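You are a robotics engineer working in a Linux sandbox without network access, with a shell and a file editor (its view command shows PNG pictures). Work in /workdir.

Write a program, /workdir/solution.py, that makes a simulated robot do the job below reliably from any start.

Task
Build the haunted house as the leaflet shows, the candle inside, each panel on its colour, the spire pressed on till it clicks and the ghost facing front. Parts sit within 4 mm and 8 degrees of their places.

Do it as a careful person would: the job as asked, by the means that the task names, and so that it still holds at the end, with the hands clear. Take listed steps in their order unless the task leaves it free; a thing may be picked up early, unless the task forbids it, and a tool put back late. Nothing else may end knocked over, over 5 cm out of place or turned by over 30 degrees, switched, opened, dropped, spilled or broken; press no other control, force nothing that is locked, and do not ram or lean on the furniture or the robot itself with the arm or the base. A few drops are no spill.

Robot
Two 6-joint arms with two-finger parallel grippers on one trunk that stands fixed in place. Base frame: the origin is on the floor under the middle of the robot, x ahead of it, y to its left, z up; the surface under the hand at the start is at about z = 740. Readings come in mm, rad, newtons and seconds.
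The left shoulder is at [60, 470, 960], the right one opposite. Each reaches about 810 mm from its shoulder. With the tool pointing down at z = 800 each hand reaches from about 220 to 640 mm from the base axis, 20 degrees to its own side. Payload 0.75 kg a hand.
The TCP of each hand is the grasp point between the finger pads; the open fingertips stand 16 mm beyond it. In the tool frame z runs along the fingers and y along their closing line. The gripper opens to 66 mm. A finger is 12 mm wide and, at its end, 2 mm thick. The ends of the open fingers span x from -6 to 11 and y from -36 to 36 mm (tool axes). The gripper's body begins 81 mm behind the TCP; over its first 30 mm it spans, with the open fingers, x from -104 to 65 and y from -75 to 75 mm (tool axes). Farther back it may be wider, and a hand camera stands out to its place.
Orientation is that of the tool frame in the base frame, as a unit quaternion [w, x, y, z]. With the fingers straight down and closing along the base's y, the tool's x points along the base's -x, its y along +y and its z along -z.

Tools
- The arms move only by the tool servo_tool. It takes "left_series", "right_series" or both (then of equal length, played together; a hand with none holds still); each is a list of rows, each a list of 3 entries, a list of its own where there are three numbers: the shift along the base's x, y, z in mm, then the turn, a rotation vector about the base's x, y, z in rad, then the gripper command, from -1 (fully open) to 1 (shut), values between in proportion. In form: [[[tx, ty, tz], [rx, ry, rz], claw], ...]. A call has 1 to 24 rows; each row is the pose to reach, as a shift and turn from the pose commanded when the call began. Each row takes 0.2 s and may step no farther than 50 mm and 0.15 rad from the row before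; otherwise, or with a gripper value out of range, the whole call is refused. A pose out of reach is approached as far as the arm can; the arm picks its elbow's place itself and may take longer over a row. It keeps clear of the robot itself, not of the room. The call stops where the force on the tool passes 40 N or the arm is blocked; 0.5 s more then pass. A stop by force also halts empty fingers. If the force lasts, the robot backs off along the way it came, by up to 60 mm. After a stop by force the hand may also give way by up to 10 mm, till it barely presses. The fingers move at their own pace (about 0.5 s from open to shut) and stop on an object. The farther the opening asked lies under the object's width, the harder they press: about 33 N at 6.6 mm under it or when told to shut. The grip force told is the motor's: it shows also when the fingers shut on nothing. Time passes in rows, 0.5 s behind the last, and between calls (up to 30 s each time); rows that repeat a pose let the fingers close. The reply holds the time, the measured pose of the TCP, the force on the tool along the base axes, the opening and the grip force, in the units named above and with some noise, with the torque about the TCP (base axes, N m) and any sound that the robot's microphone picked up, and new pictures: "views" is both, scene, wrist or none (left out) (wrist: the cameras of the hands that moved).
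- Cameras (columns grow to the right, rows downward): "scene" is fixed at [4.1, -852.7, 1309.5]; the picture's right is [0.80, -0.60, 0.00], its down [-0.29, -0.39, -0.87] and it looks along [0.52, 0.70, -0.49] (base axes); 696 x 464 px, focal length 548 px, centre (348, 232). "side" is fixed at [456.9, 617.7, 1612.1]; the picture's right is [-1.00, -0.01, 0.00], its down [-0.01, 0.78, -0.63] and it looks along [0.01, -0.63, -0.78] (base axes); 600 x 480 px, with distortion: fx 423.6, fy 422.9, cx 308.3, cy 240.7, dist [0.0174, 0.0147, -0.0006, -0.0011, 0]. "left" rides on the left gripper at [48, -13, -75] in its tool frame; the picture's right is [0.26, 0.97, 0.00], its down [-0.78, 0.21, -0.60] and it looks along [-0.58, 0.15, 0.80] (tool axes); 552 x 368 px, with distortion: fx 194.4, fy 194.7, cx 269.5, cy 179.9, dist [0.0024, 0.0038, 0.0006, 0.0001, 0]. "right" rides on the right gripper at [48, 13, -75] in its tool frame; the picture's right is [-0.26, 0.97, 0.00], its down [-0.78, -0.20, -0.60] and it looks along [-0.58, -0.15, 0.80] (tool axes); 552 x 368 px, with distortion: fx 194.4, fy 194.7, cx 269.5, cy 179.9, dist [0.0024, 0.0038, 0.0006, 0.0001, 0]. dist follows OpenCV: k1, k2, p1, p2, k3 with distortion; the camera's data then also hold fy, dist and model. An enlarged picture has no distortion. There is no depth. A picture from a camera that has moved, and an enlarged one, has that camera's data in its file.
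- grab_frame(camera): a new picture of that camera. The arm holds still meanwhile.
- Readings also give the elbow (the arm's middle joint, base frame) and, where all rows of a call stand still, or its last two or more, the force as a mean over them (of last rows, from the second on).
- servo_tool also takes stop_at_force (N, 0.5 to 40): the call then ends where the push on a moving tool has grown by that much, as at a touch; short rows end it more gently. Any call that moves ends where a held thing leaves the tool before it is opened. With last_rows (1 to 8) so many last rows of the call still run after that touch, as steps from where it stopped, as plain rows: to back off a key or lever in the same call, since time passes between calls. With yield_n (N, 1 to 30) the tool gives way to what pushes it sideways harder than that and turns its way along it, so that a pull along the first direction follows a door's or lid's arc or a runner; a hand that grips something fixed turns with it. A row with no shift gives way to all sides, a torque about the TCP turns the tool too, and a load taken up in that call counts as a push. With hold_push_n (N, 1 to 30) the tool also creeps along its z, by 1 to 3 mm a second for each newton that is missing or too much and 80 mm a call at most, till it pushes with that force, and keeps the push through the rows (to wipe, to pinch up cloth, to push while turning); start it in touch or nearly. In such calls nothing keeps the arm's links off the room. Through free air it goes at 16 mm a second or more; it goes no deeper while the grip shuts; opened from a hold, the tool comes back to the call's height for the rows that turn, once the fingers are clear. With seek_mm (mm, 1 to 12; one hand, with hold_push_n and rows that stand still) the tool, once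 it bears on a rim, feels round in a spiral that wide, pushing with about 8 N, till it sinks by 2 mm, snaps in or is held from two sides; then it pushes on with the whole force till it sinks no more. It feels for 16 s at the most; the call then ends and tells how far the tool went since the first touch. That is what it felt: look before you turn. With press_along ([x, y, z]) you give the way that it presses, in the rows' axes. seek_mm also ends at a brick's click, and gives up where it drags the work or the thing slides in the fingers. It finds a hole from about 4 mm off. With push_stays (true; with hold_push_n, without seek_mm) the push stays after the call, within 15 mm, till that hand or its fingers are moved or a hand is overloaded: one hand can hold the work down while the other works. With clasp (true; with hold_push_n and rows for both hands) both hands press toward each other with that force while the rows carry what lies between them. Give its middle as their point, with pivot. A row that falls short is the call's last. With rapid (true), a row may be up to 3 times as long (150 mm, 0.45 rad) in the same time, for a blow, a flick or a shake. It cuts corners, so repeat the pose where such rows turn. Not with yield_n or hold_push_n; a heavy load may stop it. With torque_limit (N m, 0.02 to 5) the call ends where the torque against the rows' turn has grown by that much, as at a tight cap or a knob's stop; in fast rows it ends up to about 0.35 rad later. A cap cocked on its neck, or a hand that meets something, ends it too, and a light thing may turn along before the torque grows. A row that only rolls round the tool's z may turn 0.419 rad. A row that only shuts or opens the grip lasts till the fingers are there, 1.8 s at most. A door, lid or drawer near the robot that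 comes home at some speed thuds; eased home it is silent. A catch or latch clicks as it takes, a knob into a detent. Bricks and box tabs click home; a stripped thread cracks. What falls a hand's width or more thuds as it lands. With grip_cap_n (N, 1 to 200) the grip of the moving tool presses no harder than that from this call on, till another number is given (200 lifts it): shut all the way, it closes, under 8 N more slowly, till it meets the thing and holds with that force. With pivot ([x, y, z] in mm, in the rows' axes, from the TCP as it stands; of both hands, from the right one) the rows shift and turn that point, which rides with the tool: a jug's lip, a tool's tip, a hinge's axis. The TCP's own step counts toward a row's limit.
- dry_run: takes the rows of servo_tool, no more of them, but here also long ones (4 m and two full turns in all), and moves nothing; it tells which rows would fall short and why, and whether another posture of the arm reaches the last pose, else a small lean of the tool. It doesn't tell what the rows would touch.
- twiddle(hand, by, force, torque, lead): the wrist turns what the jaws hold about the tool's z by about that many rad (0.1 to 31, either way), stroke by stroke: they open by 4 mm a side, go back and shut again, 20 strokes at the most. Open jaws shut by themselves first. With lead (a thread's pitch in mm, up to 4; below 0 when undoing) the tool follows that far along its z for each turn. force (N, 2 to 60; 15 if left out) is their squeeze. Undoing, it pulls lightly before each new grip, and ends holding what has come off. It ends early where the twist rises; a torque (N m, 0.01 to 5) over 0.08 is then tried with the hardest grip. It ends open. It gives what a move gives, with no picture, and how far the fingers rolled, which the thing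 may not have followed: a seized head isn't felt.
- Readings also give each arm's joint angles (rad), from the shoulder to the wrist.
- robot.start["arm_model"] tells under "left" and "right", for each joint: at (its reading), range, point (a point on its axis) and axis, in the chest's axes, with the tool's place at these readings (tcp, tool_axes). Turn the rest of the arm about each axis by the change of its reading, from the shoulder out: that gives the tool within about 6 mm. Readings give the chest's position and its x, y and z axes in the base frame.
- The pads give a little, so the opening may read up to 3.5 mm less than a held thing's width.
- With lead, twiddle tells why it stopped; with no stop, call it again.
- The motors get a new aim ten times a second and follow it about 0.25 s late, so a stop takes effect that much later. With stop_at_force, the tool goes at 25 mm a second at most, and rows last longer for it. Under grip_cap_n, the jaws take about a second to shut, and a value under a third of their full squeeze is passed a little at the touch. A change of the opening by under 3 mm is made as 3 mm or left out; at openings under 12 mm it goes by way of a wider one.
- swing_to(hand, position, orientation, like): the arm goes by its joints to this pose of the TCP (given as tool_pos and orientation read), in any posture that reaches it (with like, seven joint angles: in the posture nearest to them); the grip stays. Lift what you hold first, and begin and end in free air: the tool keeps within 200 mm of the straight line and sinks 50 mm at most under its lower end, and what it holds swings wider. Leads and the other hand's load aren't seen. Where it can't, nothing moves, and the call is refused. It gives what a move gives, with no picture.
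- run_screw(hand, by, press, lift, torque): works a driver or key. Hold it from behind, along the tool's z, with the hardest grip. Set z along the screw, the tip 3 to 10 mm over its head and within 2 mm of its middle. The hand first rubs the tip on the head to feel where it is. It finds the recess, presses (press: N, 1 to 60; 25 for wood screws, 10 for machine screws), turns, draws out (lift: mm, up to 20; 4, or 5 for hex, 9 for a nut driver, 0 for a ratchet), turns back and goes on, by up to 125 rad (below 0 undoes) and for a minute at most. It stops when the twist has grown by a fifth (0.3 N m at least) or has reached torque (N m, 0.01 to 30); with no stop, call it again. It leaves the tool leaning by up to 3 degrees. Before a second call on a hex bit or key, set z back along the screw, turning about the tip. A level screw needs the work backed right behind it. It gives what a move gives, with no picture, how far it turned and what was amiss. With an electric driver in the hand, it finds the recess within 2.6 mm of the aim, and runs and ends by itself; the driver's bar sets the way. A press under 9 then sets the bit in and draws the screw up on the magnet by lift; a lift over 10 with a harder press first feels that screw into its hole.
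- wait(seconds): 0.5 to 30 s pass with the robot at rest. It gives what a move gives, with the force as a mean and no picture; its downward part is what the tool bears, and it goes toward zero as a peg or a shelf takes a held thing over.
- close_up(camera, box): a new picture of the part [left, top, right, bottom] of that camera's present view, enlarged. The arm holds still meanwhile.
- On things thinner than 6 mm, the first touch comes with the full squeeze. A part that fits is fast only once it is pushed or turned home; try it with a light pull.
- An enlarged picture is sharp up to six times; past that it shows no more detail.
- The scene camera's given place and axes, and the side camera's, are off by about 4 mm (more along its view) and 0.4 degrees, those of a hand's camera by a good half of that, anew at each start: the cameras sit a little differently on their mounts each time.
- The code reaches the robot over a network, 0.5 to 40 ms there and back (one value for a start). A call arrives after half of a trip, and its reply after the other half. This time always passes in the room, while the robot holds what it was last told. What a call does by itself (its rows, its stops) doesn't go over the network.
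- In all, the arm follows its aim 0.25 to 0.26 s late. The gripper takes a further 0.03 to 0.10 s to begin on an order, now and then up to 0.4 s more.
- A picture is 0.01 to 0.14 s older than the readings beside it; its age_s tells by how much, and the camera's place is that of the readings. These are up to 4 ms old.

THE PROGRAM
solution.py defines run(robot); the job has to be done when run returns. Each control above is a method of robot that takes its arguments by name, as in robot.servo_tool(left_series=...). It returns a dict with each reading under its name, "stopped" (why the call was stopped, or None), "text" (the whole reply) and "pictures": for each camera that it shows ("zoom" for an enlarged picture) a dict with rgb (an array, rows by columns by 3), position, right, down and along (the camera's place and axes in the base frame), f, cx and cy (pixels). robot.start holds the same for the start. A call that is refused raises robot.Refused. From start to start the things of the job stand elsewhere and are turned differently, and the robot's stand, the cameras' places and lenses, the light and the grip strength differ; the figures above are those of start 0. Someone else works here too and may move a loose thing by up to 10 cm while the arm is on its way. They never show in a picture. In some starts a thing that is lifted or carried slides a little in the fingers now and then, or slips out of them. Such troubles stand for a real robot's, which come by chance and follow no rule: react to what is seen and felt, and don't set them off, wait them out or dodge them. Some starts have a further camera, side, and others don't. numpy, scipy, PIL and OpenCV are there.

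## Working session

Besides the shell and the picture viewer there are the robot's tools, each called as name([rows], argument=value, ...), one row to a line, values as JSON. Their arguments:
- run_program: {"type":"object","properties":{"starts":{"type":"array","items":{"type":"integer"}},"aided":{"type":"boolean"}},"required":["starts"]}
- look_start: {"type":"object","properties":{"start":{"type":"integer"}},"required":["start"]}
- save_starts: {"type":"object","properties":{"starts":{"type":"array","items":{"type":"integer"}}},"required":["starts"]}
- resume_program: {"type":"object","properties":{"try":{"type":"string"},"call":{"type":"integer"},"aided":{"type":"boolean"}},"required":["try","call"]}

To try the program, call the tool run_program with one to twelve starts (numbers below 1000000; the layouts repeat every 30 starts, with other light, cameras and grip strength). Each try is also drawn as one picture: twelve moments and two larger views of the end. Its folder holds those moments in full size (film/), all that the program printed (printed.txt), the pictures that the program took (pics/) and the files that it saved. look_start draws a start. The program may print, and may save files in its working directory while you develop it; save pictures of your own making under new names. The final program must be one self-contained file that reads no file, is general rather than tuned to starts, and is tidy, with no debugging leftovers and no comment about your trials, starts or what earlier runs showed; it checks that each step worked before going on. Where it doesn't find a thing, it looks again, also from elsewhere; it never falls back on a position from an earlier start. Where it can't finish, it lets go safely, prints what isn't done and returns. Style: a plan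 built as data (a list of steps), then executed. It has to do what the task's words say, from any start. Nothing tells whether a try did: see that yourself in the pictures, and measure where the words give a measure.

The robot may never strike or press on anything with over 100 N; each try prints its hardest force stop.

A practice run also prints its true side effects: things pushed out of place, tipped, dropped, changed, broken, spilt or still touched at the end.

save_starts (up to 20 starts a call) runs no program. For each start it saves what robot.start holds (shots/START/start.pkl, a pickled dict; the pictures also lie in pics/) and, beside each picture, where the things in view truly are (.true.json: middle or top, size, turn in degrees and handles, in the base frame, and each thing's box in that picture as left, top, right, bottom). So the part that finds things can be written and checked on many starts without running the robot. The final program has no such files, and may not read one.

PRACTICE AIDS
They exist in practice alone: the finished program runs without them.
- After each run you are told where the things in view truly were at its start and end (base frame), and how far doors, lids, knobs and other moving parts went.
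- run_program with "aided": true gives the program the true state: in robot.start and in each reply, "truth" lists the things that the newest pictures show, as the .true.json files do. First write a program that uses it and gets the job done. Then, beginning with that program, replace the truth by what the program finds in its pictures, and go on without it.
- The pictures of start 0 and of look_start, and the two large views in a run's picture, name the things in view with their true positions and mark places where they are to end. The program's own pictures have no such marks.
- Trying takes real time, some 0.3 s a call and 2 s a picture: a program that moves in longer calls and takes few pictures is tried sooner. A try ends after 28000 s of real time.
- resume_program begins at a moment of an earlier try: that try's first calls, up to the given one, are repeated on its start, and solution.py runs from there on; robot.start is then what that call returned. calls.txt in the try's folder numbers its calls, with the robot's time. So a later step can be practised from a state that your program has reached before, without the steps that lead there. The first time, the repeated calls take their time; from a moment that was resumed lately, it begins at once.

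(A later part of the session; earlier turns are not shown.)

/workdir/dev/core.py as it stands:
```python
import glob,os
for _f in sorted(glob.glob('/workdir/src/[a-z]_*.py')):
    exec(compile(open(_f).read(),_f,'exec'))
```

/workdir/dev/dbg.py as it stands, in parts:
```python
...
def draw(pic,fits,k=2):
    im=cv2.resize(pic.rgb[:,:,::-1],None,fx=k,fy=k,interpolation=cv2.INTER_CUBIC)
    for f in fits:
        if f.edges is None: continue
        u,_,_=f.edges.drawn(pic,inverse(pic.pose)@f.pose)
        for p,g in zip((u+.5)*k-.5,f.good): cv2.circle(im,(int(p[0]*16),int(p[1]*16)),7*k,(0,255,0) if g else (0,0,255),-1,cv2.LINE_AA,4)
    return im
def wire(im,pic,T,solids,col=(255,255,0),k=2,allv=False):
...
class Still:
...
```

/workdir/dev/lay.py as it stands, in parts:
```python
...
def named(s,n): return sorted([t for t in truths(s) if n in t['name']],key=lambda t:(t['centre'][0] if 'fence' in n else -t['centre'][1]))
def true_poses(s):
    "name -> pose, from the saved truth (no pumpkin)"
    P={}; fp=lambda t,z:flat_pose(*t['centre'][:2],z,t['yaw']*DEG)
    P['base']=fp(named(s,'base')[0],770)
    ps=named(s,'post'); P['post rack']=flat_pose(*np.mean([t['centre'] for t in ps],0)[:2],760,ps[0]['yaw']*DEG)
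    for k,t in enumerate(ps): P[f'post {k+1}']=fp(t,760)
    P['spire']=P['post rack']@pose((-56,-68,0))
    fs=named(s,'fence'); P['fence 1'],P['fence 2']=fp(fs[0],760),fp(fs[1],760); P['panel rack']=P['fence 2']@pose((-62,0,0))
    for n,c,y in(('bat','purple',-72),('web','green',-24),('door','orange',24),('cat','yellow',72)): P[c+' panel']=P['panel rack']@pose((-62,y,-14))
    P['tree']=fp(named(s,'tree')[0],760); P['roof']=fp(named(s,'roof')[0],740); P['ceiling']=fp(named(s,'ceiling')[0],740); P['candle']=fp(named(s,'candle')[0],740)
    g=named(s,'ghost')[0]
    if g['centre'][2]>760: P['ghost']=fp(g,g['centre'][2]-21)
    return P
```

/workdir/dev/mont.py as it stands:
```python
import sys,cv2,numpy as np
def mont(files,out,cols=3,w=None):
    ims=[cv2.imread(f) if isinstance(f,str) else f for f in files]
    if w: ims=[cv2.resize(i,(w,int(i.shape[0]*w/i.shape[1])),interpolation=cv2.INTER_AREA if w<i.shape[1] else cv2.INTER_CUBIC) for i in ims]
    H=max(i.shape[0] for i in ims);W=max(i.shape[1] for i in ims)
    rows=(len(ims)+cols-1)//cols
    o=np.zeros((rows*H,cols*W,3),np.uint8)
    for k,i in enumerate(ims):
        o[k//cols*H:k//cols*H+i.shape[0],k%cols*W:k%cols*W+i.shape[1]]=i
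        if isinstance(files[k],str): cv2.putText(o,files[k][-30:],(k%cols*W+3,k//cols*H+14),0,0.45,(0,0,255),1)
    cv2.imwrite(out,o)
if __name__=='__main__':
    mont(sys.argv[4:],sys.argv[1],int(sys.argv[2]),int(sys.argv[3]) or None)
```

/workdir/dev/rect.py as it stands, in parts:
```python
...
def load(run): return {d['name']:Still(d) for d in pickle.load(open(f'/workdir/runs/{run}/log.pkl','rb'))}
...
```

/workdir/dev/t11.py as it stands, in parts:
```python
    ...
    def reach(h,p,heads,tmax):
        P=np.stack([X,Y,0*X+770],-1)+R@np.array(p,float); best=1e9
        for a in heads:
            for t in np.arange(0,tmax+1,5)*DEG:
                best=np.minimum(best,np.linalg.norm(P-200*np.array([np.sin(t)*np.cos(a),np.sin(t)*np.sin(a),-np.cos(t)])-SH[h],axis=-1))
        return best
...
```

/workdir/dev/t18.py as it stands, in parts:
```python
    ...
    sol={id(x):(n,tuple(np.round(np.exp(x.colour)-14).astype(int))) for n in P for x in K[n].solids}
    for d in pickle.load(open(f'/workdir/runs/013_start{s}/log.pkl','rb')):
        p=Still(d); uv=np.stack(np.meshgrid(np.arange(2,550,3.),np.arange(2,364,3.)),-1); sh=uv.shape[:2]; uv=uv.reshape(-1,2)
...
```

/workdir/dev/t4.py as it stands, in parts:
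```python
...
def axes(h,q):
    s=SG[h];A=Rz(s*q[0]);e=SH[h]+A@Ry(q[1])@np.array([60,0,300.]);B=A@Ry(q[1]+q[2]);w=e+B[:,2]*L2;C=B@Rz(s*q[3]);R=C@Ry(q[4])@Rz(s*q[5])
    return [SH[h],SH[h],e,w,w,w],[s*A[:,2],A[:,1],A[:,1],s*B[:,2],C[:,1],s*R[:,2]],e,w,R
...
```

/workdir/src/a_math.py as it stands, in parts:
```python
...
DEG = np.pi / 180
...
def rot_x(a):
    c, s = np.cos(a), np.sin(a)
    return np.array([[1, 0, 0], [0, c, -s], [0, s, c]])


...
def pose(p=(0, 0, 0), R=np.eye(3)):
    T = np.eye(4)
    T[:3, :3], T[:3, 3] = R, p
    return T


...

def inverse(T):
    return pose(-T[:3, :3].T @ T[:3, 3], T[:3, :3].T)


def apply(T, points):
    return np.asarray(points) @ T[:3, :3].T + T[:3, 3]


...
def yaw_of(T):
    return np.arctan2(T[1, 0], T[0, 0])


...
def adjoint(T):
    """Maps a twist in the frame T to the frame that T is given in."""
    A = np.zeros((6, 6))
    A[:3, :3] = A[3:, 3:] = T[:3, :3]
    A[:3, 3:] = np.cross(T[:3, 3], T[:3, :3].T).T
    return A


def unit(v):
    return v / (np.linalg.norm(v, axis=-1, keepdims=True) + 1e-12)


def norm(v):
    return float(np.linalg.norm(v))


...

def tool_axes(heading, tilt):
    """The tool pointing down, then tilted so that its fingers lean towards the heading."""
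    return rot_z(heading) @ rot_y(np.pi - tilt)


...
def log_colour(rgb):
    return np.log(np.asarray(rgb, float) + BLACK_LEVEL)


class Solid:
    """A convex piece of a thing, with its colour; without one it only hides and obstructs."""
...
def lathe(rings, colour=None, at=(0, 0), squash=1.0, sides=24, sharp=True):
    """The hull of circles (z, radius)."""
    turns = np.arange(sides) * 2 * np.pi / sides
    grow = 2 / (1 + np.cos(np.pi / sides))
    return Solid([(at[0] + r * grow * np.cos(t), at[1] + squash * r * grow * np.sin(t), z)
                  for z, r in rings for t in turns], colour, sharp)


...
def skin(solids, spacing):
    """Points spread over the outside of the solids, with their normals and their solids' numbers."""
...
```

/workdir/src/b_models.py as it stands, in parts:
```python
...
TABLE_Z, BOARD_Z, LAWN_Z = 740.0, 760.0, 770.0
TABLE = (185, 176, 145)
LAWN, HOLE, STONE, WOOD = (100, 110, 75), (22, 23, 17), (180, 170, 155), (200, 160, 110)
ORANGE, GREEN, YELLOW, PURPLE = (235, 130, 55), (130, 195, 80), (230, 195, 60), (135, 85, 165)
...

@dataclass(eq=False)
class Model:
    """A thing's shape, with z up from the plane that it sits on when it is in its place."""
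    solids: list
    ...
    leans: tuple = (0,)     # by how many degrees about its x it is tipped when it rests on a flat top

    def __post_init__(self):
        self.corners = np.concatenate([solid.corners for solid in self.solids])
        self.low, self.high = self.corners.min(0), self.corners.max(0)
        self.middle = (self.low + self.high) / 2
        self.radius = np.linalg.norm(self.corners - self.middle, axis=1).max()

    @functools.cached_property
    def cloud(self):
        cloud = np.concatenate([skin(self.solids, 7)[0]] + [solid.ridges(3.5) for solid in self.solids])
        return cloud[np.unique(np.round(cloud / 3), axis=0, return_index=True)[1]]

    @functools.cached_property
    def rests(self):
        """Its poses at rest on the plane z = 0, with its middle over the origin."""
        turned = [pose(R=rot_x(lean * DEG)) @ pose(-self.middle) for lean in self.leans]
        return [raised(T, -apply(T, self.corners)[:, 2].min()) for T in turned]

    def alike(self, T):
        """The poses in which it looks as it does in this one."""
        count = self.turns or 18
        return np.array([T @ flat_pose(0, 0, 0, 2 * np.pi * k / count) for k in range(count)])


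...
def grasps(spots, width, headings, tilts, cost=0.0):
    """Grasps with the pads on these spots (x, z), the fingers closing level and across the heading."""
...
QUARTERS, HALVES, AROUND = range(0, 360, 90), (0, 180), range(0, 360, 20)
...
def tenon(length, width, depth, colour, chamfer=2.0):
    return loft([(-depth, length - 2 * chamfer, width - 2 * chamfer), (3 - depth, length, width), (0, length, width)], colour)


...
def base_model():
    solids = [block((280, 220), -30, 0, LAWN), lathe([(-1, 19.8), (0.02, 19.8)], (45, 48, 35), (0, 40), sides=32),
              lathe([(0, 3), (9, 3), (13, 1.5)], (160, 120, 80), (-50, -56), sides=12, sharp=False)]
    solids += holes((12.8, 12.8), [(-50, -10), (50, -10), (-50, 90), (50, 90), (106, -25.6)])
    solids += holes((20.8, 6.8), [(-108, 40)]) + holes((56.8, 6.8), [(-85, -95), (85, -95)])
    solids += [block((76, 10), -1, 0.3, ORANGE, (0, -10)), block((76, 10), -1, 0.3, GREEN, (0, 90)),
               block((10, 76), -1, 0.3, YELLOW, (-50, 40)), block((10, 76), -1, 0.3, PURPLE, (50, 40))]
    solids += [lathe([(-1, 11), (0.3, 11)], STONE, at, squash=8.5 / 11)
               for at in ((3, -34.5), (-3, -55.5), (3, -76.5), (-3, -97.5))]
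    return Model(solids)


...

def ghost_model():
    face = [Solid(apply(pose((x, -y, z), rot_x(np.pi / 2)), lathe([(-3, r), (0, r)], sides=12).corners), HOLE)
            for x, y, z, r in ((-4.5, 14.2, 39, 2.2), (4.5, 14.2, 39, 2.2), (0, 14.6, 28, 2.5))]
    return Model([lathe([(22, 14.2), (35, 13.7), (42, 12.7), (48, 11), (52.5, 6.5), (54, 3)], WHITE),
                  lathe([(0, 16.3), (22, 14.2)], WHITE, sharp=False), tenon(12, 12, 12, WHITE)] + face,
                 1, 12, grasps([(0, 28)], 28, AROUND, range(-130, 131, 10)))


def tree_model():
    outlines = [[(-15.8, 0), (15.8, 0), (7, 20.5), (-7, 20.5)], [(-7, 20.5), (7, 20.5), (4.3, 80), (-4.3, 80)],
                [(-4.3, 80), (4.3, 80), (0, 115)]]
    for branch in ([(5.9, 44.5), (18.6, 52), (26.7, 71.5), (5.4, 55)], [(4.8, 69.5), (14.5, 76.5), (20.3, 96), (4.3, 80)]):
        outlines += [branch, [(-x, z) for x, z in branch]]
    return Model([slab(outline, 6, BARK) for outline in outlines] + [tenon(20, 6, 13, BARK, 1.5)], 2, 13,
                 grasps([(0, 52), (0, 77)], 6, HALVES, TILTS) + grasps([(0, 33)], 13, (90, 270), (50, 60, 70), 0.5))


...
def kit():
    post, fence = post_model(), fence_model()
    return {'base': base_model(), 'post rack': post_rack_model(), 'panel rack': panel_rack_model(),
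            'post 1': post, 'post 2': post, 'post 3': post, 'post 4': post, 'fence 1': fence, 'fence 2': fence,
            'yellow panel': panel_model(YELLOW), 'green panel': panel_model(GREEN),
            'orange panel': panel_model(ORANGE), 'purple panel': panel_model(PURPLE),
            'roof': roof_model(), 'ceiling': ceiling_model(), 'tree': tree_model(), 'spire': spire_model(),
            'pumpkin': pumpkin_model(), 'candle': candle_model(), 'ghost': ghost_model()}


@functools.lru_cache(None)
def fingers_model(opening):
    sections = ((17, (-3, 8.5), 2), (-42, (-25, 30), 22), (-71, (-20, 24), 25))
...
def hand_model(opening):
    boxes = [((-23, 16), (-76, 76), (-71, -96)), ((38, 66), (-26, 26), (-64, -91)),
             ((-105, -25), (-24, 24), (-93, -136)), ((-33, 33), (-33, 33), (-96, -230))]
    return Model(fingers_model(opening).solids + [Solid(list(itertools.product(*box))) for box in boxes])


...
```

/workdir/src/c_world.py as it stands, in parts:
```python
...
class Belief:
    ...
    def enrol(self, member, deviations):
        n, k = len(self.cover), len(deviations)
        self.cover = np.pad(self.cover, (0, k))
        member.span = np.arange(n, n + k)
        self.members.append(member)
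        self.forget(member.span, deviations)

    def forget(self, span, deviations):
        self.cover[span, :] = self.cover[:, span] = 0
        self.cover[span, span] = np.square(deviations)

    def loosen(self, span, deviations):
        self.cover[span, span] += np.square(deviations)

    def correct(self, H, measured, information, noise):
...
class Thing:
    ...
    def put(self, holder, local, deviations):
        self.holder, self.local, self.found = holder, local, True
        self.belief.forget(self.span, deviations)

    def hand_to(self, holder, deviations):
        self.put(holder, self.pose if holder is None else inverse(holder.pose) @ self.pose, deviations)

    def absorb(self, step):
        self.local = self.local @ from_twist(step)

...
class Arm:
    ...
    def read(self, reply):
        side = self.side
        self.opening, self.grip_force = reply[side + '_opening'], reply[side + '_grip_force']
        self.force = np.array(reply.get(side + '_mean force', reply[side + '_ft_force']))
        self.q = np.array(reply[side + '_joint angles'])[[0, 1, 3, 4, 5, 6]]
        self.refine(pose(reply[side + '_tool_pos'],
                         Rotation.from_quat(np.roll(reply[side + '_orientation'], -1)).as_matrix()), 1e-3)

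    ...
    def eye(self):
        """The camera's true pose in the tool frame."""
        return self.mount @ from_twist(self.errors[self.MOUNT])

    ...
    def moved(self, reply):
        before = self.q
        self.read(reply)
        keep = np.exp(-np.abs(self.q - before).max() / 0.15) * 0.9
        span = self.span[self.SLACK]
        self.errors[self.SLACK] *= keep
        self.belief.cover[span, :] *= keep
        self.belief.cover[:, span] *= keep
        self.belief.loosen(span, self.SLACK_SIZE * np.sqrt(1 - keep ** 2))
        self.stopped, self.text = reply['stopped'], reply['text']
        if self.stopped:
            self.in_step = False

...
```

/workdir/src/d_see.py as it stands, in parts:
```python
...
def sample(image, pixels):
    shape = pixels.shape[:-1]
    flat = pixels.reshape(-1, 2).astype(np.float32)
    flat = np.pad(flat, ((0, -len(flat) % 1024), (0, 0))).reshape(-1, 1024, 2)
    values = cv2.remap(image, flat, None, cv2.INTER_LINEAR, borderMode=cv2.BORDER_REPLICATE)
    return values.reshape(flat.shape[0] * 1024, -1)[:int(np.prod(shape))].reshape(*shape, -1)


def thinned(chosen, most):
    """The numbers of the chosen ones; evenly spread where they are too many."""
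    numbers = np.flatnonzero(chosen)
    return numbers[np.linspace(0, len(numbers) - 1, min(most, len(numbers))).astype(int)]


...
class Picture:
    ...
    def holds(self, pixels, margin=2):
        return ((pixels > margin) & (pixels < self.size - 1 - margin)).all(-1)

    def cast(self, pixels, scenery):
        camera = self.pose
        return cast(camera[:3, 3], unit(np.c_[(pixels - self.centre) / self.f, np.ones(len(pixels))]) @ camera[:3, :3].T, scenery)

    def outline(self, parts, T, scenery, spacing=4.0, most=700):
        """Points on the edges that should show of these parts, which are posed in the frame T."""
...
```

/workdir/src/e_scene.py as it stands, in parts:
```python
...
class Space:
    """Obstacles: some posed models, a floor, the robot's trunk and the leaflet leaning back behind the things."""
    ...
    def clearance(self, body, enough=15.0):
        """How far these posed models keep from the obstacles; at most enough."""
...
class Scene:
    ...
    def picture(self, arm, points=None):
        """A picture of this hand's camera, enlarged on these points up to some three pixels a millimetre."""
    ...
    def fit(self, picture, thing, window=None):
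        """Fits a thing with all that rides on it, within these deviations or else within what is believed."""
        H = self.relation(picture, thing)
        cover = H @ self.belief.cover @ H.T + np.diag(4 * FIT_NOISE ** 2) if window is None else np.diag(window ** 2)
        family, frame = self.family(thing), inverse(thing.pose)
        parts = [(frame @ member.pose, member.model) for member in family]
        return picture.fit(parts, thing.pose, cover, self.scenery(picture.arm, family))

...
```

```bash
cd /workdir && grep -h -o '"name": "little ghost"[^}]*' shots/{1,4,26,29}/pics/000_scene.true.json; python - <<'E'
p='/workdir/src/b_models.py'; s=open(p).read()
a=s.index('LAWN, HOLE'); b=s.index('\n\n@dataclass(eq=False)')
s=s[:a]+'''LAWN, HOLE, STONE, WOOD = (112, 121, 82), (32, 33, 23), (192, 185, 162), (192, 161, 110)
ORANGE, GREEN, YELLOW, PURPLE = (232, 133, 48), (125, 185, 78), (238, 203, 55), (155, 106, 175)
BLACK, SLATE, BARK, WHITE = (62, 59, 55), (86, 79, 86), (106, 82, 64), (233, 226, 197)
GOLD, RIND, WAX, FLAME = (223, 174, 70), (235, 115, 42), (226, 220, 189), (255, 205, 90)
'''+s[b:]
s=s.replace("(45, 48, 35), (0, 40)","(57, 61, 42), (0, 40)").replace("(160, 120, 80), (-50","(173, 150, 100), (-50")
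a=s.index('def ghost_model'); b=s.index('def tree_model')
s=s[:a]+'''FACE = np.array([(-4.5, -12.6, 39), (4.5, -12.6, 39), (0, -14.0, 29)])


def ghost_model(faced):
    """With its face and its square foot, or round while it is not known where the face is."""
    solids = [lathe([(22, 14.2), (35, 13.7), (42, 12.7), (48, 11), (52.5, 6.5), (54, 3)], WHITE),
              lathe([(0, 16.3), (22, 14.2)], WHITE, sharp=False)]
    if faced:
        dot = lathe([(-2, 2.3), (0.8, 2.3)], sides=12).corners
        solids += [tenon(12, 12, 12, WHITE)] + [Solid(apply(pose(at, rot_x(np.pi / 2)), dot), HOLE) for at in FACE]
    else:
        solids += [lathe([(-12, 5), (0, 7)], WHITE, sides=12, sharp=False)]
    return Model(solids, int(faced), 12, grasps([(0, 28)], 28, AROUND, range(-130, 131, 10)), (0, 94))


'''+s[b:]
s=s.replace("'ghost': ghost_model()}","'ghost': ghost_model(False)}")
s=s.replace('''@functools.lru_cache(None)
def fingers_model''','''RACKED = {
    'post rack': {**{f'post {k + 1}': (58 * k - 87, 0, 0) for k in range(4)}, 'spire': (-56, -68, 0)},
    'panel rack': {'purple panel': (-62, -72, -14), 'green panel': (-62, -24, -14), 'orange panel': (-62, 24, -14),
                   'yellow panel': (-62, 72, -14), 'fence 1': (62, -72, 0), 'fence 2': (62, 0, 0), 'tree': (62, 72, 0)}}
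SPARE_HOLE = (57, -67, 0)


@functools.lru_cache(None)
def fingers_model''')
s=s.replace('''    @functools.cached_property
    def rests(self):''','''    @functools.cached_property
    def probes(self):
        """Points on it with their normals and colours; small patches of a colour get more than their share."""
        points, normals, owners = skin(self.solids, self.radius / 25)
        colours = np.array([solid.colour for solid in self.solids])[owners]
        _, groups, sizes = np.unique(colours, axis=0, return_inverse=True, return_counts=True)
        order = np.argsort(np.random.default_rng(0).exponential(size=len(points)) * np.sqrt(sizes[groups.ravel()]))
        return points[order], normals[order], colours[order]

    @functools.cached_property
    def rests(self):''')
open(p,'w').write(s)
p='/workdir/src/c_world.py'; s=open(p).read()
s=s.replace('''        self.forget(member.span, deviations)

    def forget(self, span, deviations):
        self.cover[span, :] = self.cover[:, span] = 0
        self.cover[span, span] = np.square(deviations)

    def loosen(self, span, deviations):
        self.cover[span, span] += np.square(deviations)
''','''        self.loosen(member.span, np.diag(np.square(deviations)))

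    def fade(self, span, keep):
        self.cover[span, :] *= keep
        self.cover[:, span] *= keep

    def loosen(self, span, cover):
        self.cover[np.ix_(span, span)] += cover
''')
s=s.replace('''        self.holder, self.local, self.found = holder, local, True
        self.belief.forget(self.span, deviations)
''','''        self.holder, self.local, self.found = holder, local, True
        self.belief.fade(self.span, 0)
        self.loosen(deviations)

    def loosen(self, deviations):
        """Adds doubt about its pose, given in its holder's axes."""
        self.belief.loosen(self.span, turned_cover(self.local, deviations))
''')
s=s.replace('''        self.belief.cover[span, :] *= keep
        self.belief.cover[:, span] *= keep
        self.belief.loosen(span, self.SLACK_SIZE * np.sqrt(1 - keep ** 2))
''','''        self.belief.fade(span, keep)
        self.belief.loosen(span, np.diag(self.SLACK_SIZE ** 2 * (1 - keep ** 2)))
''')
open(p,'w').write(s)
p='/workdir/src/a_math.py'; s=open(p).read()
s=s.replace('''def tool_axes(''','''def turned_cover(T, deviations):
    """The covariance, in the frame T, of deviations that are given in the axes that T is given in."""
    A = adjoint(pose(R=T[:3, :3].T))
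    return A @ np.diag(np.square(deviations)) @ A.T


def tool_axes(''')
open(p,'w').write(s)
p='/workdir/src/e_scene.py'; s=open(p).read()
s=s.replace("if window is None else np.diag(window ** 2)","if window is None else turned_cover(thing.pose, window)")
open(p,'w').write(s)
E
cat > src/g_find.py <<'E'


# ---------------------------------------------------------------- finding

TABLE_X, TABLE_Y = (230, 740), (-680, 680)


def light_and_tint(colours):
    light = colours.mean(-1)
    return light, colours - light[..., None]


class Palette:
    """A picture's colours, balanced on the table, for searching things in it."""

    def __init__(self, picture, scenery):
        self.picture, self.camera = picture, picture.pose
        width, height = picture.size
        grid = np.stack(np.meshgrid(np.arange(1.5, width, 4), np.arange(1.5, height, 4)), -1)
        depth, solids, _, colours = picture.cast(grid.reshape(-1, 2), scenery)
        spots = self.camera[:3, 3] + picture.rays(grid.reshape(-1, 2)) * depth[:, None]
        bare = (solids == 0) & (spots[:, 0] > 280) & (spots[:, 0] < 680) & (np.abs(spots[:, 1]) < 560)
        hidden = cv2.dilate(np.isnan(colours[:, 0]).reshape(grid.shape[:2]).astype(np.uint8), np.ones((3, 3)))
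        self.shown = 1 - cv2.resize(hidden, (width, height), interpolation=cv2.INTER_NEAREST).astype(np.float32)
        colours = cv2.GaussianBlur(picture.log, (0, 0), 0.8)
        samples = sample(colours, grid).reshape(-1, 3)[bare]
        _, tints = light_and_tint(samples - log_colour(TABLE))
        samples = samples[np.linalg.norm(tints, axis=1) < 0.14]
        if len(samples) > 150:
            picture.arm.balance = np.median(samples, axis=0) - log_colour(TABLE)
        light, tint = light_and_tint(colours - (picture.arm.balance + log_colour(TABLE)).astype(np.float32))
        off_tint = (tint ** 2).sum(-1)
        table = np.exp(-off_tint / (2 * 0.03 ** 2)) * (np.abs(light) < 0.6) * self.shown
        light = light - cv2.GaussianBlur(light * table, (0, 0), 22) / (cv2.GaussianBlur(table, (0, 0), 22) + 0.02)
        self.no_table = 1 - np.exp(-0.5 * (off_tint / 0.03 ** 2 + (light / np.where(light > 0, 0.1, 0.5)) ** 2))
        self.light, self.tint, self.maps = light, tint, {}

    def likeness(self, colour):
        """For each pixel, from 0 to 1, how well it shows this colour."""
        if tuple(colour) not in self.maps:
            light, tint = light_and_tint(colour - log_colour(TABLE))
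            off_tint = ((self.tint - tint) ** 2).sum(-1) / (0.045 + 0.25 * norm(tint)) ** 2
            off_light = ((self.light - light + 0.1) / 0.35) ** 2
            self.maps[tuple(colour)] = (np.exp(-0.5 * (off_tint + off_light)) * self.no_table).astype(np.float32)
        return self.maps[tuple(colour)]

    def lookup(self, views, points):
        """For these points under each view their rows and columns, and whether the picture shows them."""
        seen = (points @ views[:, :3, :3].transpose(0, 2, 1) + views[:, None, :3, 3]).astype(np.float32)
        pixels = np.rint(self.picture.pixels(seen))
        inside = self.picture.holds(pixels, 0)
        columns, rows = (pixels * inside[..., None]).astype(int).transpose(2, 0, 1)
        return rows, columns, inside * self.shown[rows, columns], unit(seen)

    def scores(self, parts, poses):
        """How well the parts' colours show at each pose, and end at their outline."""
        counts = [int(30 + model.radius) // (1 + (k > 0)) for k, (_, model) in enumerate(parts)]
        points = np.concatenate([apply(T, model.probes[0][:n]) for (T, model), n in zip(parts, counts)])
        normals = np.concatenate([model.probes[1][:n] @ T[:3, :3].T for (T, model), n in zip(parts, counts)])
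        colours, which = np.unique(np.concatenate([model.probes[2][:n] for (_, model), n in zip(parts, counts)]),
                                   axis=0, return_inverse=True)
        maps, which = np.array([self.likeness(colour) for colour in colours]), which.ravel()
        views = inverse(self.camera) @ poses
        rows, columns, shown, rays = self.lookup(views, points)
        facing = np.clip(-3 * (normals @ views[:, :3, :3].transpose(0, 2, 1) * rays).sum(-1), 0, 1)
        inner = (facing * shown * (maps[which, rows, columns] - 0.2)).sum(1) / (facing.sum(1) + 1e-6)
        body = parts[0][1]
        outward = unit(np.random.default_rng(0).normal(size=(60, 3)))
        rows, columns, shown, rays = self.lookup(views, body.corners[(outward @ body.corners.T).argmax(1)] + 9 * outward)
        rim = np.abs((outward @ views[:, :3, :3].transpose(0, 2, 1) * rays).sum(-1)) < 0.45
        outer = (rim * shown * self.likeness(body.solids[0].colour)[rows, columns]).sum(1) / ((rim * shown).sum(1) + 1)
        return inner - 0.7 * outer

    def sightings(self, parts, level=TABLE_Z, near=None, most=3):
        """The likeliest poses of a thing that rests at this level, anywhere or near a point, with their scores."""
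        model = parts[0][1]
        step, random = max(5.0, model.radius / 9), np.random.default_rng(3)
        places = np.stack(np.meshgrid(np.arange(*TABLE_X, step), np.arange(*TABLE_Y, step), [level]), -1).reshape(-1, 3)
        if near is not None:
            places = places[np.linalg.norm(places[:, :2] - near[:2], axis=1) < 170]
        likeness = np.max([self.likeness(solid.colour) for _, part in parts for solid in part.solids[:2]], axis=0)
        likeness = cv2.GaussianBlur(likeness, (0, 0), 2)
        trials = []
        for lean, rest in zip(model.leans, model.rests):
            rows, columns, shown, _ = self.lookup(inverse(self.camera)[None], places + apply(rest, model.middle))
            chosen = places[thinned(shown[0] * likeness[rows[0], columns[0]] > 0.15, 1200)]
            turns = 1 if lean else model.turns
            for yaw in np.arange(0, 360 / turns, 18) if turns else [0]:
                trials.append(flat_poses(chosen, np.full(len(chosen), yaw * DEG)) @ rest)
        trials = np.concatenate(trials)
        if not len(trials):
            return []
        scores = np.concatenate([self.scores(parts, trials[k:k + 2000]) for k in range(0, len(trials), 2000)])
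        found = []
        while len(found) < 2 * most and scores.max() > 0.03:
            T = trials[scores.argmax()]
            apart = np.linalg.norm(trials[:, :3, 3] - T[:3, 3], axis=1) / model.radius
            scores[apart + np.linalg.norm(trials[:, :3, :3] - T[:3, :3], axis=(1, 2)) / 2 < 0.9] = -1
            for size in (0.7, 0.4, 0.2, 0.1):
                noise = random.normal(size=(80, 3)) * size * (np.arange(80) > 0)[:, None]
                middle = apply(T, model.middle)
                nearby = flat_poses(middle + noise * [step, step, 0], noise[:, 2] * 15 * DEG) @ pose(-middle) @ T
                rated = self.scores(parts, nearby)
                T = nearby[rated.argmax()]
            found.append((rated.max(), T))
        return sorted(found, key=lambda entry: -entry[0])[:most]
E
python - <<'E'
p='/workdir/src/a_math.py'; s=open(p).read()
s=s.replace('''def inverse(T):''','''def flat_poses(places, yaws):
    T = np.tile(np.eye(4), (len(places), 1, 1))
    T[:, :3, 3] = places
    T[:, 0, 0] = T[:, 1, 1] = np.cos(yaws)
    T[:, 1, 0], T[:, 0, 1] = np.sin(yaws), -np.sin(yaws)
    return T


def inverse(T):''')
open(p,'w').write(s)
p='/workdir/src/d_see.py'; s=open(p).read()
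s=s.replace('''    def cast(self, pixels, scenery):
        camera = self.pose
        return cast(camera[:3, 3], unit(np.c_[(pixels - self.centre) / self.f, np.ones(len(pixels))]) @ camera[:3, :3].T, scenery)
''','''    def rays(self, pixels):
        return unit(np.c_[(pixels - self.centre) / self.f, np.ones(len(pixels))]) @ self.pose[:3, :3].T

    def cast(self, pixels, scenery):
        return cast(self.pose[:3, 3], self.rays(pixels), scenery)
''')
open(p,'w').write(s)
E
cat > dev/t19.py <<'E'
from dbg import *
from lay import *
from mont import mont
import sys,types
K=kit(); ims=[]; res={}
names=['base','post rack','panel rack','roof','ceiling','candle','pumpkin','ghost']
for s in (1,4,6,7,10,20,26,29):
    P=true_poses(s)
    if 'ghost' not in P: P['ghost']=pose(named(s,'ghost')[0]['centre'])@pose(-K['ghost'].middle)
    L=pickle.load(open(f'/workdir/runs/013_start{s}/log.pkl','rb'))
    for k,d in enumerate(L):
        if d['name']=='cal' and k not in(0,10): continue
        p=Still(d); p.arm=types.SimpleNamespace(balance=np.zeros(3))
        hs=[(None,T,fingers_model(20) if h==d['side'] else hand_model(20)) for h,(T,o) in d['hands'].items()]
        t0=time.time(); pal=Palette(p,hs); im=draw(p,[],1)
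        for n in names:
            parts=[(np.eye(4),K[n])]+[(pose(v),K[c]) for c,v in RACKED.get(n,{}).items()]
            t1=time.time(); F=pal.sightings(parts); dt=time.time()-t1
            vis=None
            if n in P:
                r,c,sh,_=pal.lookup((inverse(p.pose)@P[n])[None],K[n].probes[0][:100]); vis=sh.mean()
            for j,(sc,T) in enumerate(F):
                e=norm(apply(T,K[n].middle)[:2]-apply(P[n],K[n].middle)[:2]) if n in P else -1
                a=abs((yaw_of(T)-yaw_of(P[n])+np.pi/max(K[n].turns,1))%(2*np.pi/max(K[n].turns,1))-np.pi/max(K[n].turns,1))/DEG if n in P and K[n].turns else 0
                res.setdefault(n,[]).append((s,k,j,sc,e,a,-1 if vis is None else vis,dt))
                if j==0 and sc>0.15: wire(im,p,T,K[n].solids[:1],k=1); cv2.putText(im,'%s %.2f'%(n[:4],sc),tuple(p.pixels(apply(inverse(p.pose)@T,np.zeros(3))).astype(int).clip(0,600)),0,.45,(0,0,255),1)
            if not F: res.setdefault(n,[]).append((s,k,0,-1,999,0,-1 if vis is None else vis,dt))
        ims.append(im[:230])
for n,r in res.items():
    r=np.array(r); good=(r[:,4]<15)&(r[:,5]<15); top=r[:,2]==0; v=r[:,6]>0.8
    print(n,'visible',(top&v).sum(),'top ok',(top&v&good).sum(),'later',(~top&v&good).sum(),'true scores',np.percentile(r[good&v,3],[0,10,50]) if (good&v).any() else '','false',np.percentile(r[~good,3],[50,90,100]) if (~good).any() else np.sort(r[top,3])[::5],'err',np.percentile(r[good&v][:,4:6],90,axis=0) if (good&v).any() else '','t %.2f'%r[:,7].mean(),[tuple(x[:2].astype(int).tolist()) for x in r[top&v&~good]])
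pickle.dump(ims,open('/tmp/ims.pkl','wb'))
E
cd dev && python t19.py
```

```text
"name": "little ghost", "centre": [523.0, -555.0, 754.0], "size": [34.0, 34.0, 66.0], "yaw": 172.0, "tilt": 97, "foot_top_z": [728.0, 781.0], "box": [454, 371, 479, 406]
"name": "little ghost", "centre": [513.0, -510.0, 754.0], "size": [34.0, 34.0, 66.0], "yaw": -8.0, "tilt": 97, "foot_top_z": [731.0, 777.0], "box": [424, 111, 442, 127]
"name": "little ghost", "centre": [521.0, -435.0, 754.0], "size": [34.0, 34.0, 66.0], "yaw": 168.0, "tilt": 97, "foot_top_z": [731.0, 777.0], "box": [438, 386, 478, 440]
"name": "little ghost", "centre": [535.0, -520.0, 754.0], "size": [34.0, 34.0, 66.0], "yaw": -167.0, "tilt": 97, "foot_top_z": [727.0, 782.0], "box": [431, 184, 446, 194]
base visible 39 top ok 29 later 0 true scores [0.11 0.2  0.29] false [0.09 0.14 0.2 ] err [3.62 2.22] t 0.21 [(7, 0), (7, 7), (7, 17), (10, 0), (10, 10), (10, 17), (20, 0), (20, 7), (26, 7), (26, 10)]
post rack visible 23 top ok 21 later 2 true scores [0.11 0.18 0.32] false [0.11 0.2  0.24] err [7.35 7.  ] t 0.50 [(6, 9), (26, 7)]
panel rack visible 26 top ok 21 later 0 true scores [0.07 0.09 0.16] false [0.06 0.09 0.13] err [10.79  4.67] t 0.88 [(4, 8), (6, 6), (7, 0), (7, 17), (20, 17)]
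roof visible 5 top ok 5 later 1 true scores [0.41 0.42 0.48] false [0.09 0.3  0.47] err [13.11  5.82] t 0.06 []
ceiling visible 11 top ok 3 later 7 true scores [0.41 0.41 0.48] false [0.38 0.51 0.57] err [11.47 12.15] t 0.10 [(1, 10), (4, 9), (6, 9), (6, 10), (7, 10), (10, 9), (10, 17), (20, 17)]
candle visible 27 top ok 4 later 3 true scores [0.16 0.17 0.2 ] false [0.23 0.3  0.44] err [14.16  0.  ] t 0.07 [(1, 0), (1, 6), (1, 7), (1, 9), (1, 16), (1, 17), (4, 9), (6, 9), (6, 10), (6, 17), (7, 9), (7, 10), (10, 6), (10, 9), (10, 17), (20, 6), (20, 9), (20, 17), (26, 9), (26, 16), (26, 17), (29, 10), (29, 17)]
pumpkin visible 0 top ok 0 later 0 true scores  false [-1. -1. -1.] err  t 0.04 []
ghost visible 27 top ok 9 later 10 true scores [0.36 0.4  0.44] false [0.45 0.54 0.63] err [6.47 0.  ] t 0.42 [(1, 16), (4, 16), (4, 18), (6, 0), (6, 9), (6, 10), (6, 18), (6, 19), (7, 10), (7, 16), (10, 16), (10, 18), (20, 9), (26, 7), (26, 18), (29, 0), (29, 16), (29, 18)]
```

```bash
cd /workdir/dev && sed -i 's/(0, 94))/(0, 97))/' ../src/b_models.py && cat > t20.py <<'E'
from dbg import *
from lay import *
from mont import mont
import types
K=kit(); ims=[]
for s,k in((7,0),(6,9),(26,17),(4,18)):
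    d=pickle.load(open(f'/workdir/runs/013_start{s}/log.pkl','rb'))[k]
    p=Still(d); p.arm=types.SimpleNamespace(balance=np.zeros(3))
    hs=[(None,T,fingers_model(20) if h==d['side'] else hand_model(20)) for h,(T,o) in d['hands'].items()]
    pal=Palette(p,hs); g=lambda *m:(np.dstack(m)*255).astype(np.uint8)[:220]
    ims+=[(p.rgb[:220,:,::-1]*(.5+.5*pal.shown[:220,:,None])).astype(np.uint8),g(pal.likeness(log_colour(BLACK)),pal.likeness(log_colour(LAWN)),pal.likeness(log_colour(WOOD))),g(pal.likeness(log_colour(WHITE)),pal.likeness(log_colour(WHITE)),pal.likeness(log_colour(FLAME)))]
    print(p.arm.balance)
mont(ims,'../v/a.png',3)
E
python t20.py
```

```text
[-0.27 -0.22 -0.33]
[0.14 0.13 0.12]
[-0.27 -0.29 -0.33]
[-0.05 -0.1  -0.11]
```

View /workdir/v/a.png

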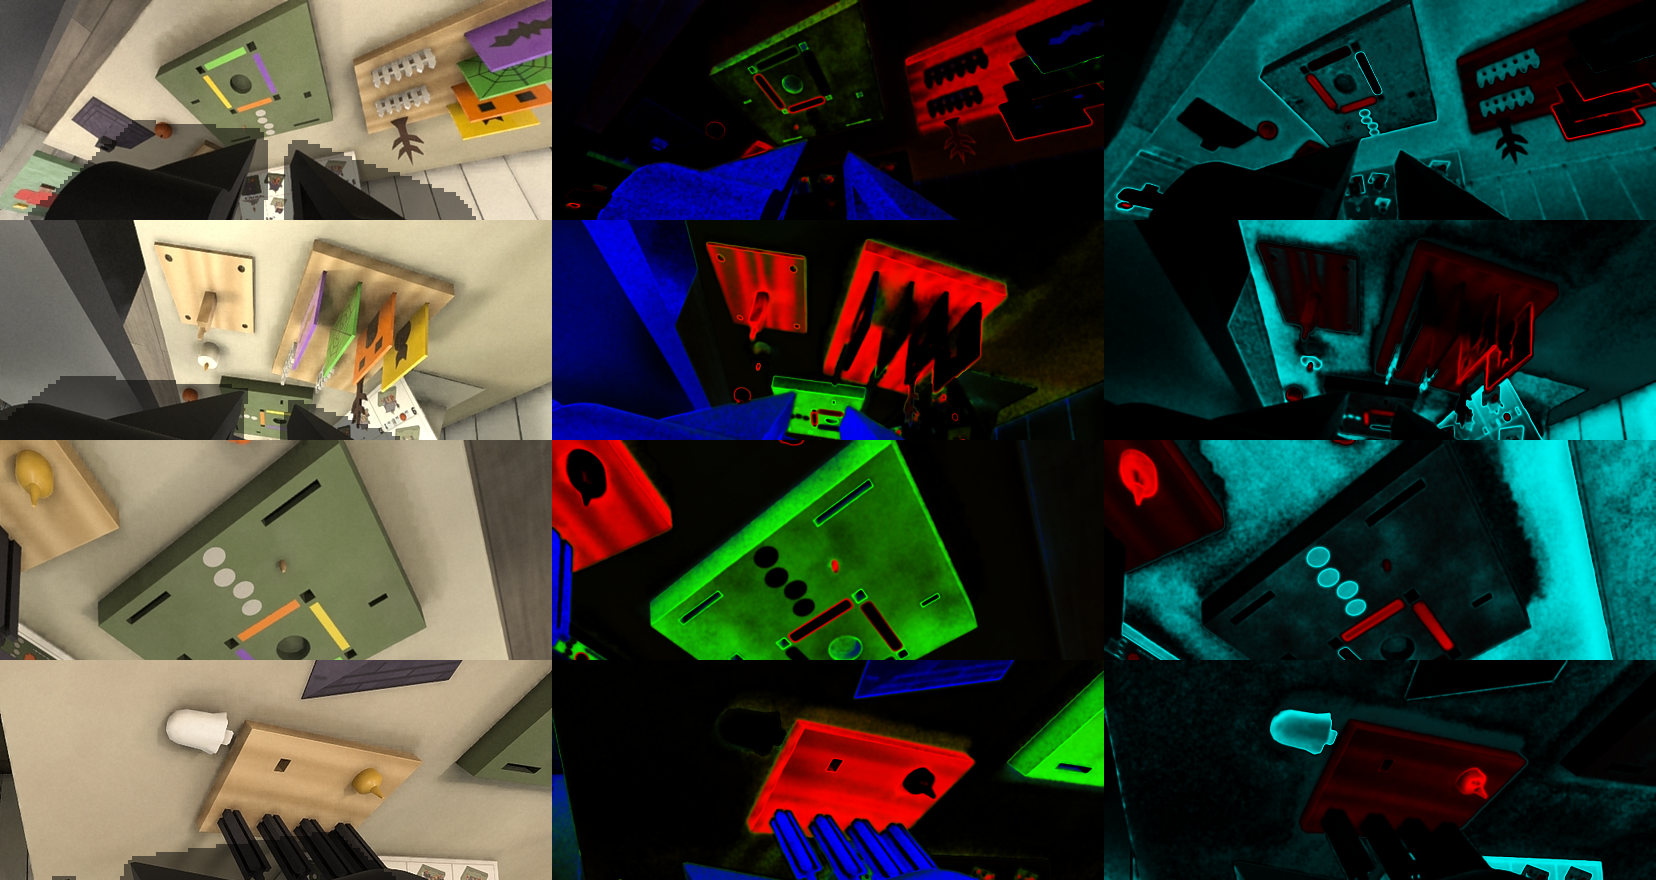

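```bash
cd /workdir/dev && python - <<'E'
p='/workdir/src/g_find.py'; s=open(p).read()
a=s.index('    def __init__(self, picture, scenery)'); b=s.index('    def likeness')
s=s[:a]+'''    def __init__(self, picture, scenery):
        self.picture, self.camera, self.maps = picture, picture.pose, {}
        width, height = picture.size
        grid = np.stack(np.meshgrid(np.arange(1.5, width + 2, 4), np.arange(1.5, height + 2, 4)), -1)
        depth, solids, _, _ = picture.cast(grid.reshape(-1, 2), scenery)
        spots = self.camera[:3, 3] + picture.rays(grid.reshape(-1, 2)) * depth[:, None]
        self.depth = cv2.erode(np.where(solids, depth, 1e4).reshape(grid.shape[:2]), np.ones((2, 2)))
        colours = cv2.GaussianBlur(picture.log, (0, 0), 0.8) - log_colour(TABLE).astype(np.float32)
        bare = (solids == 0) & (spots[:, 0] > 260) & (spots[:, 0] < 640) & (np.abs(spots[:, 1]) < 560)
        light, tint = light_and_tint(sample(cv2.blur(colours, (3, 3)), grid).reshape(-1, 3)[thinned(bare, 900)])
        if len(light) > 100:
            likely = (light > np.percentile(light, 85) - 0.35) * np.exp(-(tint ** 2).sum(1) / 0.15 ** 2)
            kin = (np.linalg.norm(tint[:, None] - tint, axis=-1) < 0.02) * likely
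            table = kin[kin.sum(1).argmax()] > 0
            picture.arm.balance = np.median(light[table]) + np.median(tint[table], axis=0)
        light, self.tint = light_and_tint(colours - picture.arm.balance.astype(np.float32))
        off_tint = (self.tint ** 2).sum(-1)
        table = np.exp(-0.5 * (off_tint / 0.025 ** 2 + (light / 0.3) ** 2))
        self.light = light - cv2.GaussianBlur(light * table, (0, 0), 22) / (cv2.GaussianBlur(table, (0, 0), 22) + 0.005)
        self.no_table = 1 - np.exp(-0.5 * (off_tint / 0.04 ** 2 + (self.light / np.where(self.light > 0, 0.11, 0.4)) ** 2))

'''+s[b:]
s=s.replace("return rows, columns, inside * self.shown[rows, columns], unit(seen)","reach = np.linalg.norm(seen, axis=-1)\n        return rows, columns, inside & (self.depth[rows // 4, columns // 4] > reach - 8), seen / reach[..., None]")
open(p,'w').write(s)
s=open('t19.py').read()
s=s.replace('''t0=time.time(); pal=Palette(p,hs); im=draw(p,[],1)
        for n in names:
''','''im=draw(p,[],1)
        for n in names:
            if n in names[:6]: pal=Palette(p,hs+[(None,P[c],K[c]) for m in names[:names.index(n)] for c in [m,*RACKED.get(m,{})]])
''')
s=s.replace("F=pal.sightings(parts);","F=pal.sightings(parts,most=4); sp=Space([(P[c],K[c]) for m in names[:min(5,names.index(n))] for c in [m,*RACKED.get(m,{})]],700); F=[f for f in F if sp.clearance([(f[1],K[n])])>-8];")
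s=s.replace("vis=sh.mean()","vis=sh.mean() if not(n=='ghost' and s in(6,7,10)) else 0")
open('t19.py','w').write(s)
s=open('t20.py').read().replace("(p.rgb[:220,:,::-1]*(.5+.5*pal.shown[:220,:,None])).astype(np.uint8)","p.rgb[:220,:,::-1]"); open('t20.py','w').write(s)
E
python t20.py; python t19.py
```

```text
[0.11 0.09 0.1 ]
[0.17 0.17 0.16]
[ 0.01 -0.01 -0.  ]
[-0.01 -0.06 -0.07]
base visible 42 top ok 42 later 1 true scores [0.2  0.25 0.34] false [0.14 0.18 0.26] err [3.38 2.12] t 0.23 []
post rack visible 24 top ok 21 later 8 true scores [0.2  0.27 0.34] false [0.14 0.22 0.25] err [8.41 4.16] t 0.50 [(6, 9), (7, 7), (26, 7)]
panel rack visible 29 top ok 17 later 0 true scores [0.09 0.11 0.14] false [0.06 0.09 0.12] err [12.08  4.27] t 0.42 [(1, 9), (4, 8), (4, 9), (6, 6), (7, 0), (7, 6), (10, 6), (10, 7), (26, 6), (26, 8), (26, 9), (29, 0)]
roof visible 6 top ok 3 later 2 true scores [0.38 0.42 0.51] false [0.13 0.36 0.48] err [2.7  4.53] t 0.06 [(1, 0), (4, 0), (29, 7)]
ceiling visible 11 top ok 9 later 8 true scores [0.4  0.45 0.53] false [0.09 0.31 0.54] err [12.64 12.48] t 0.09 [(10, 9), (20, 17)]
candle visible 26 top ok 9 later 5 true scores [0.12 0.15 0.2 ] false [0.16 0.23 0.33] err [12.92  0.  ] t 0.06 [(1, 0), (1, 9), (1, 10), (1, 17), (4, 9), (6, 9), (6, 10), (7, 10), (10, 6), (20, 6), (20, 9), (20, 17), (26, 6), (26, 9), (26, 16), (26, 17), (29, 10)]
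pumpkin visible 0 top ok 0 later 0 true scores  false [-1. -1. -1.] err  t 0.02 []
ghost visible 12 top ok 8 later 19 true scores [0.25 0.31 0.38] false [0.43 0.51 0.59] err [11.81  0.  ] t 0.20 [(4, 18), (20, 16), (20, 18), (26, 18)]
```

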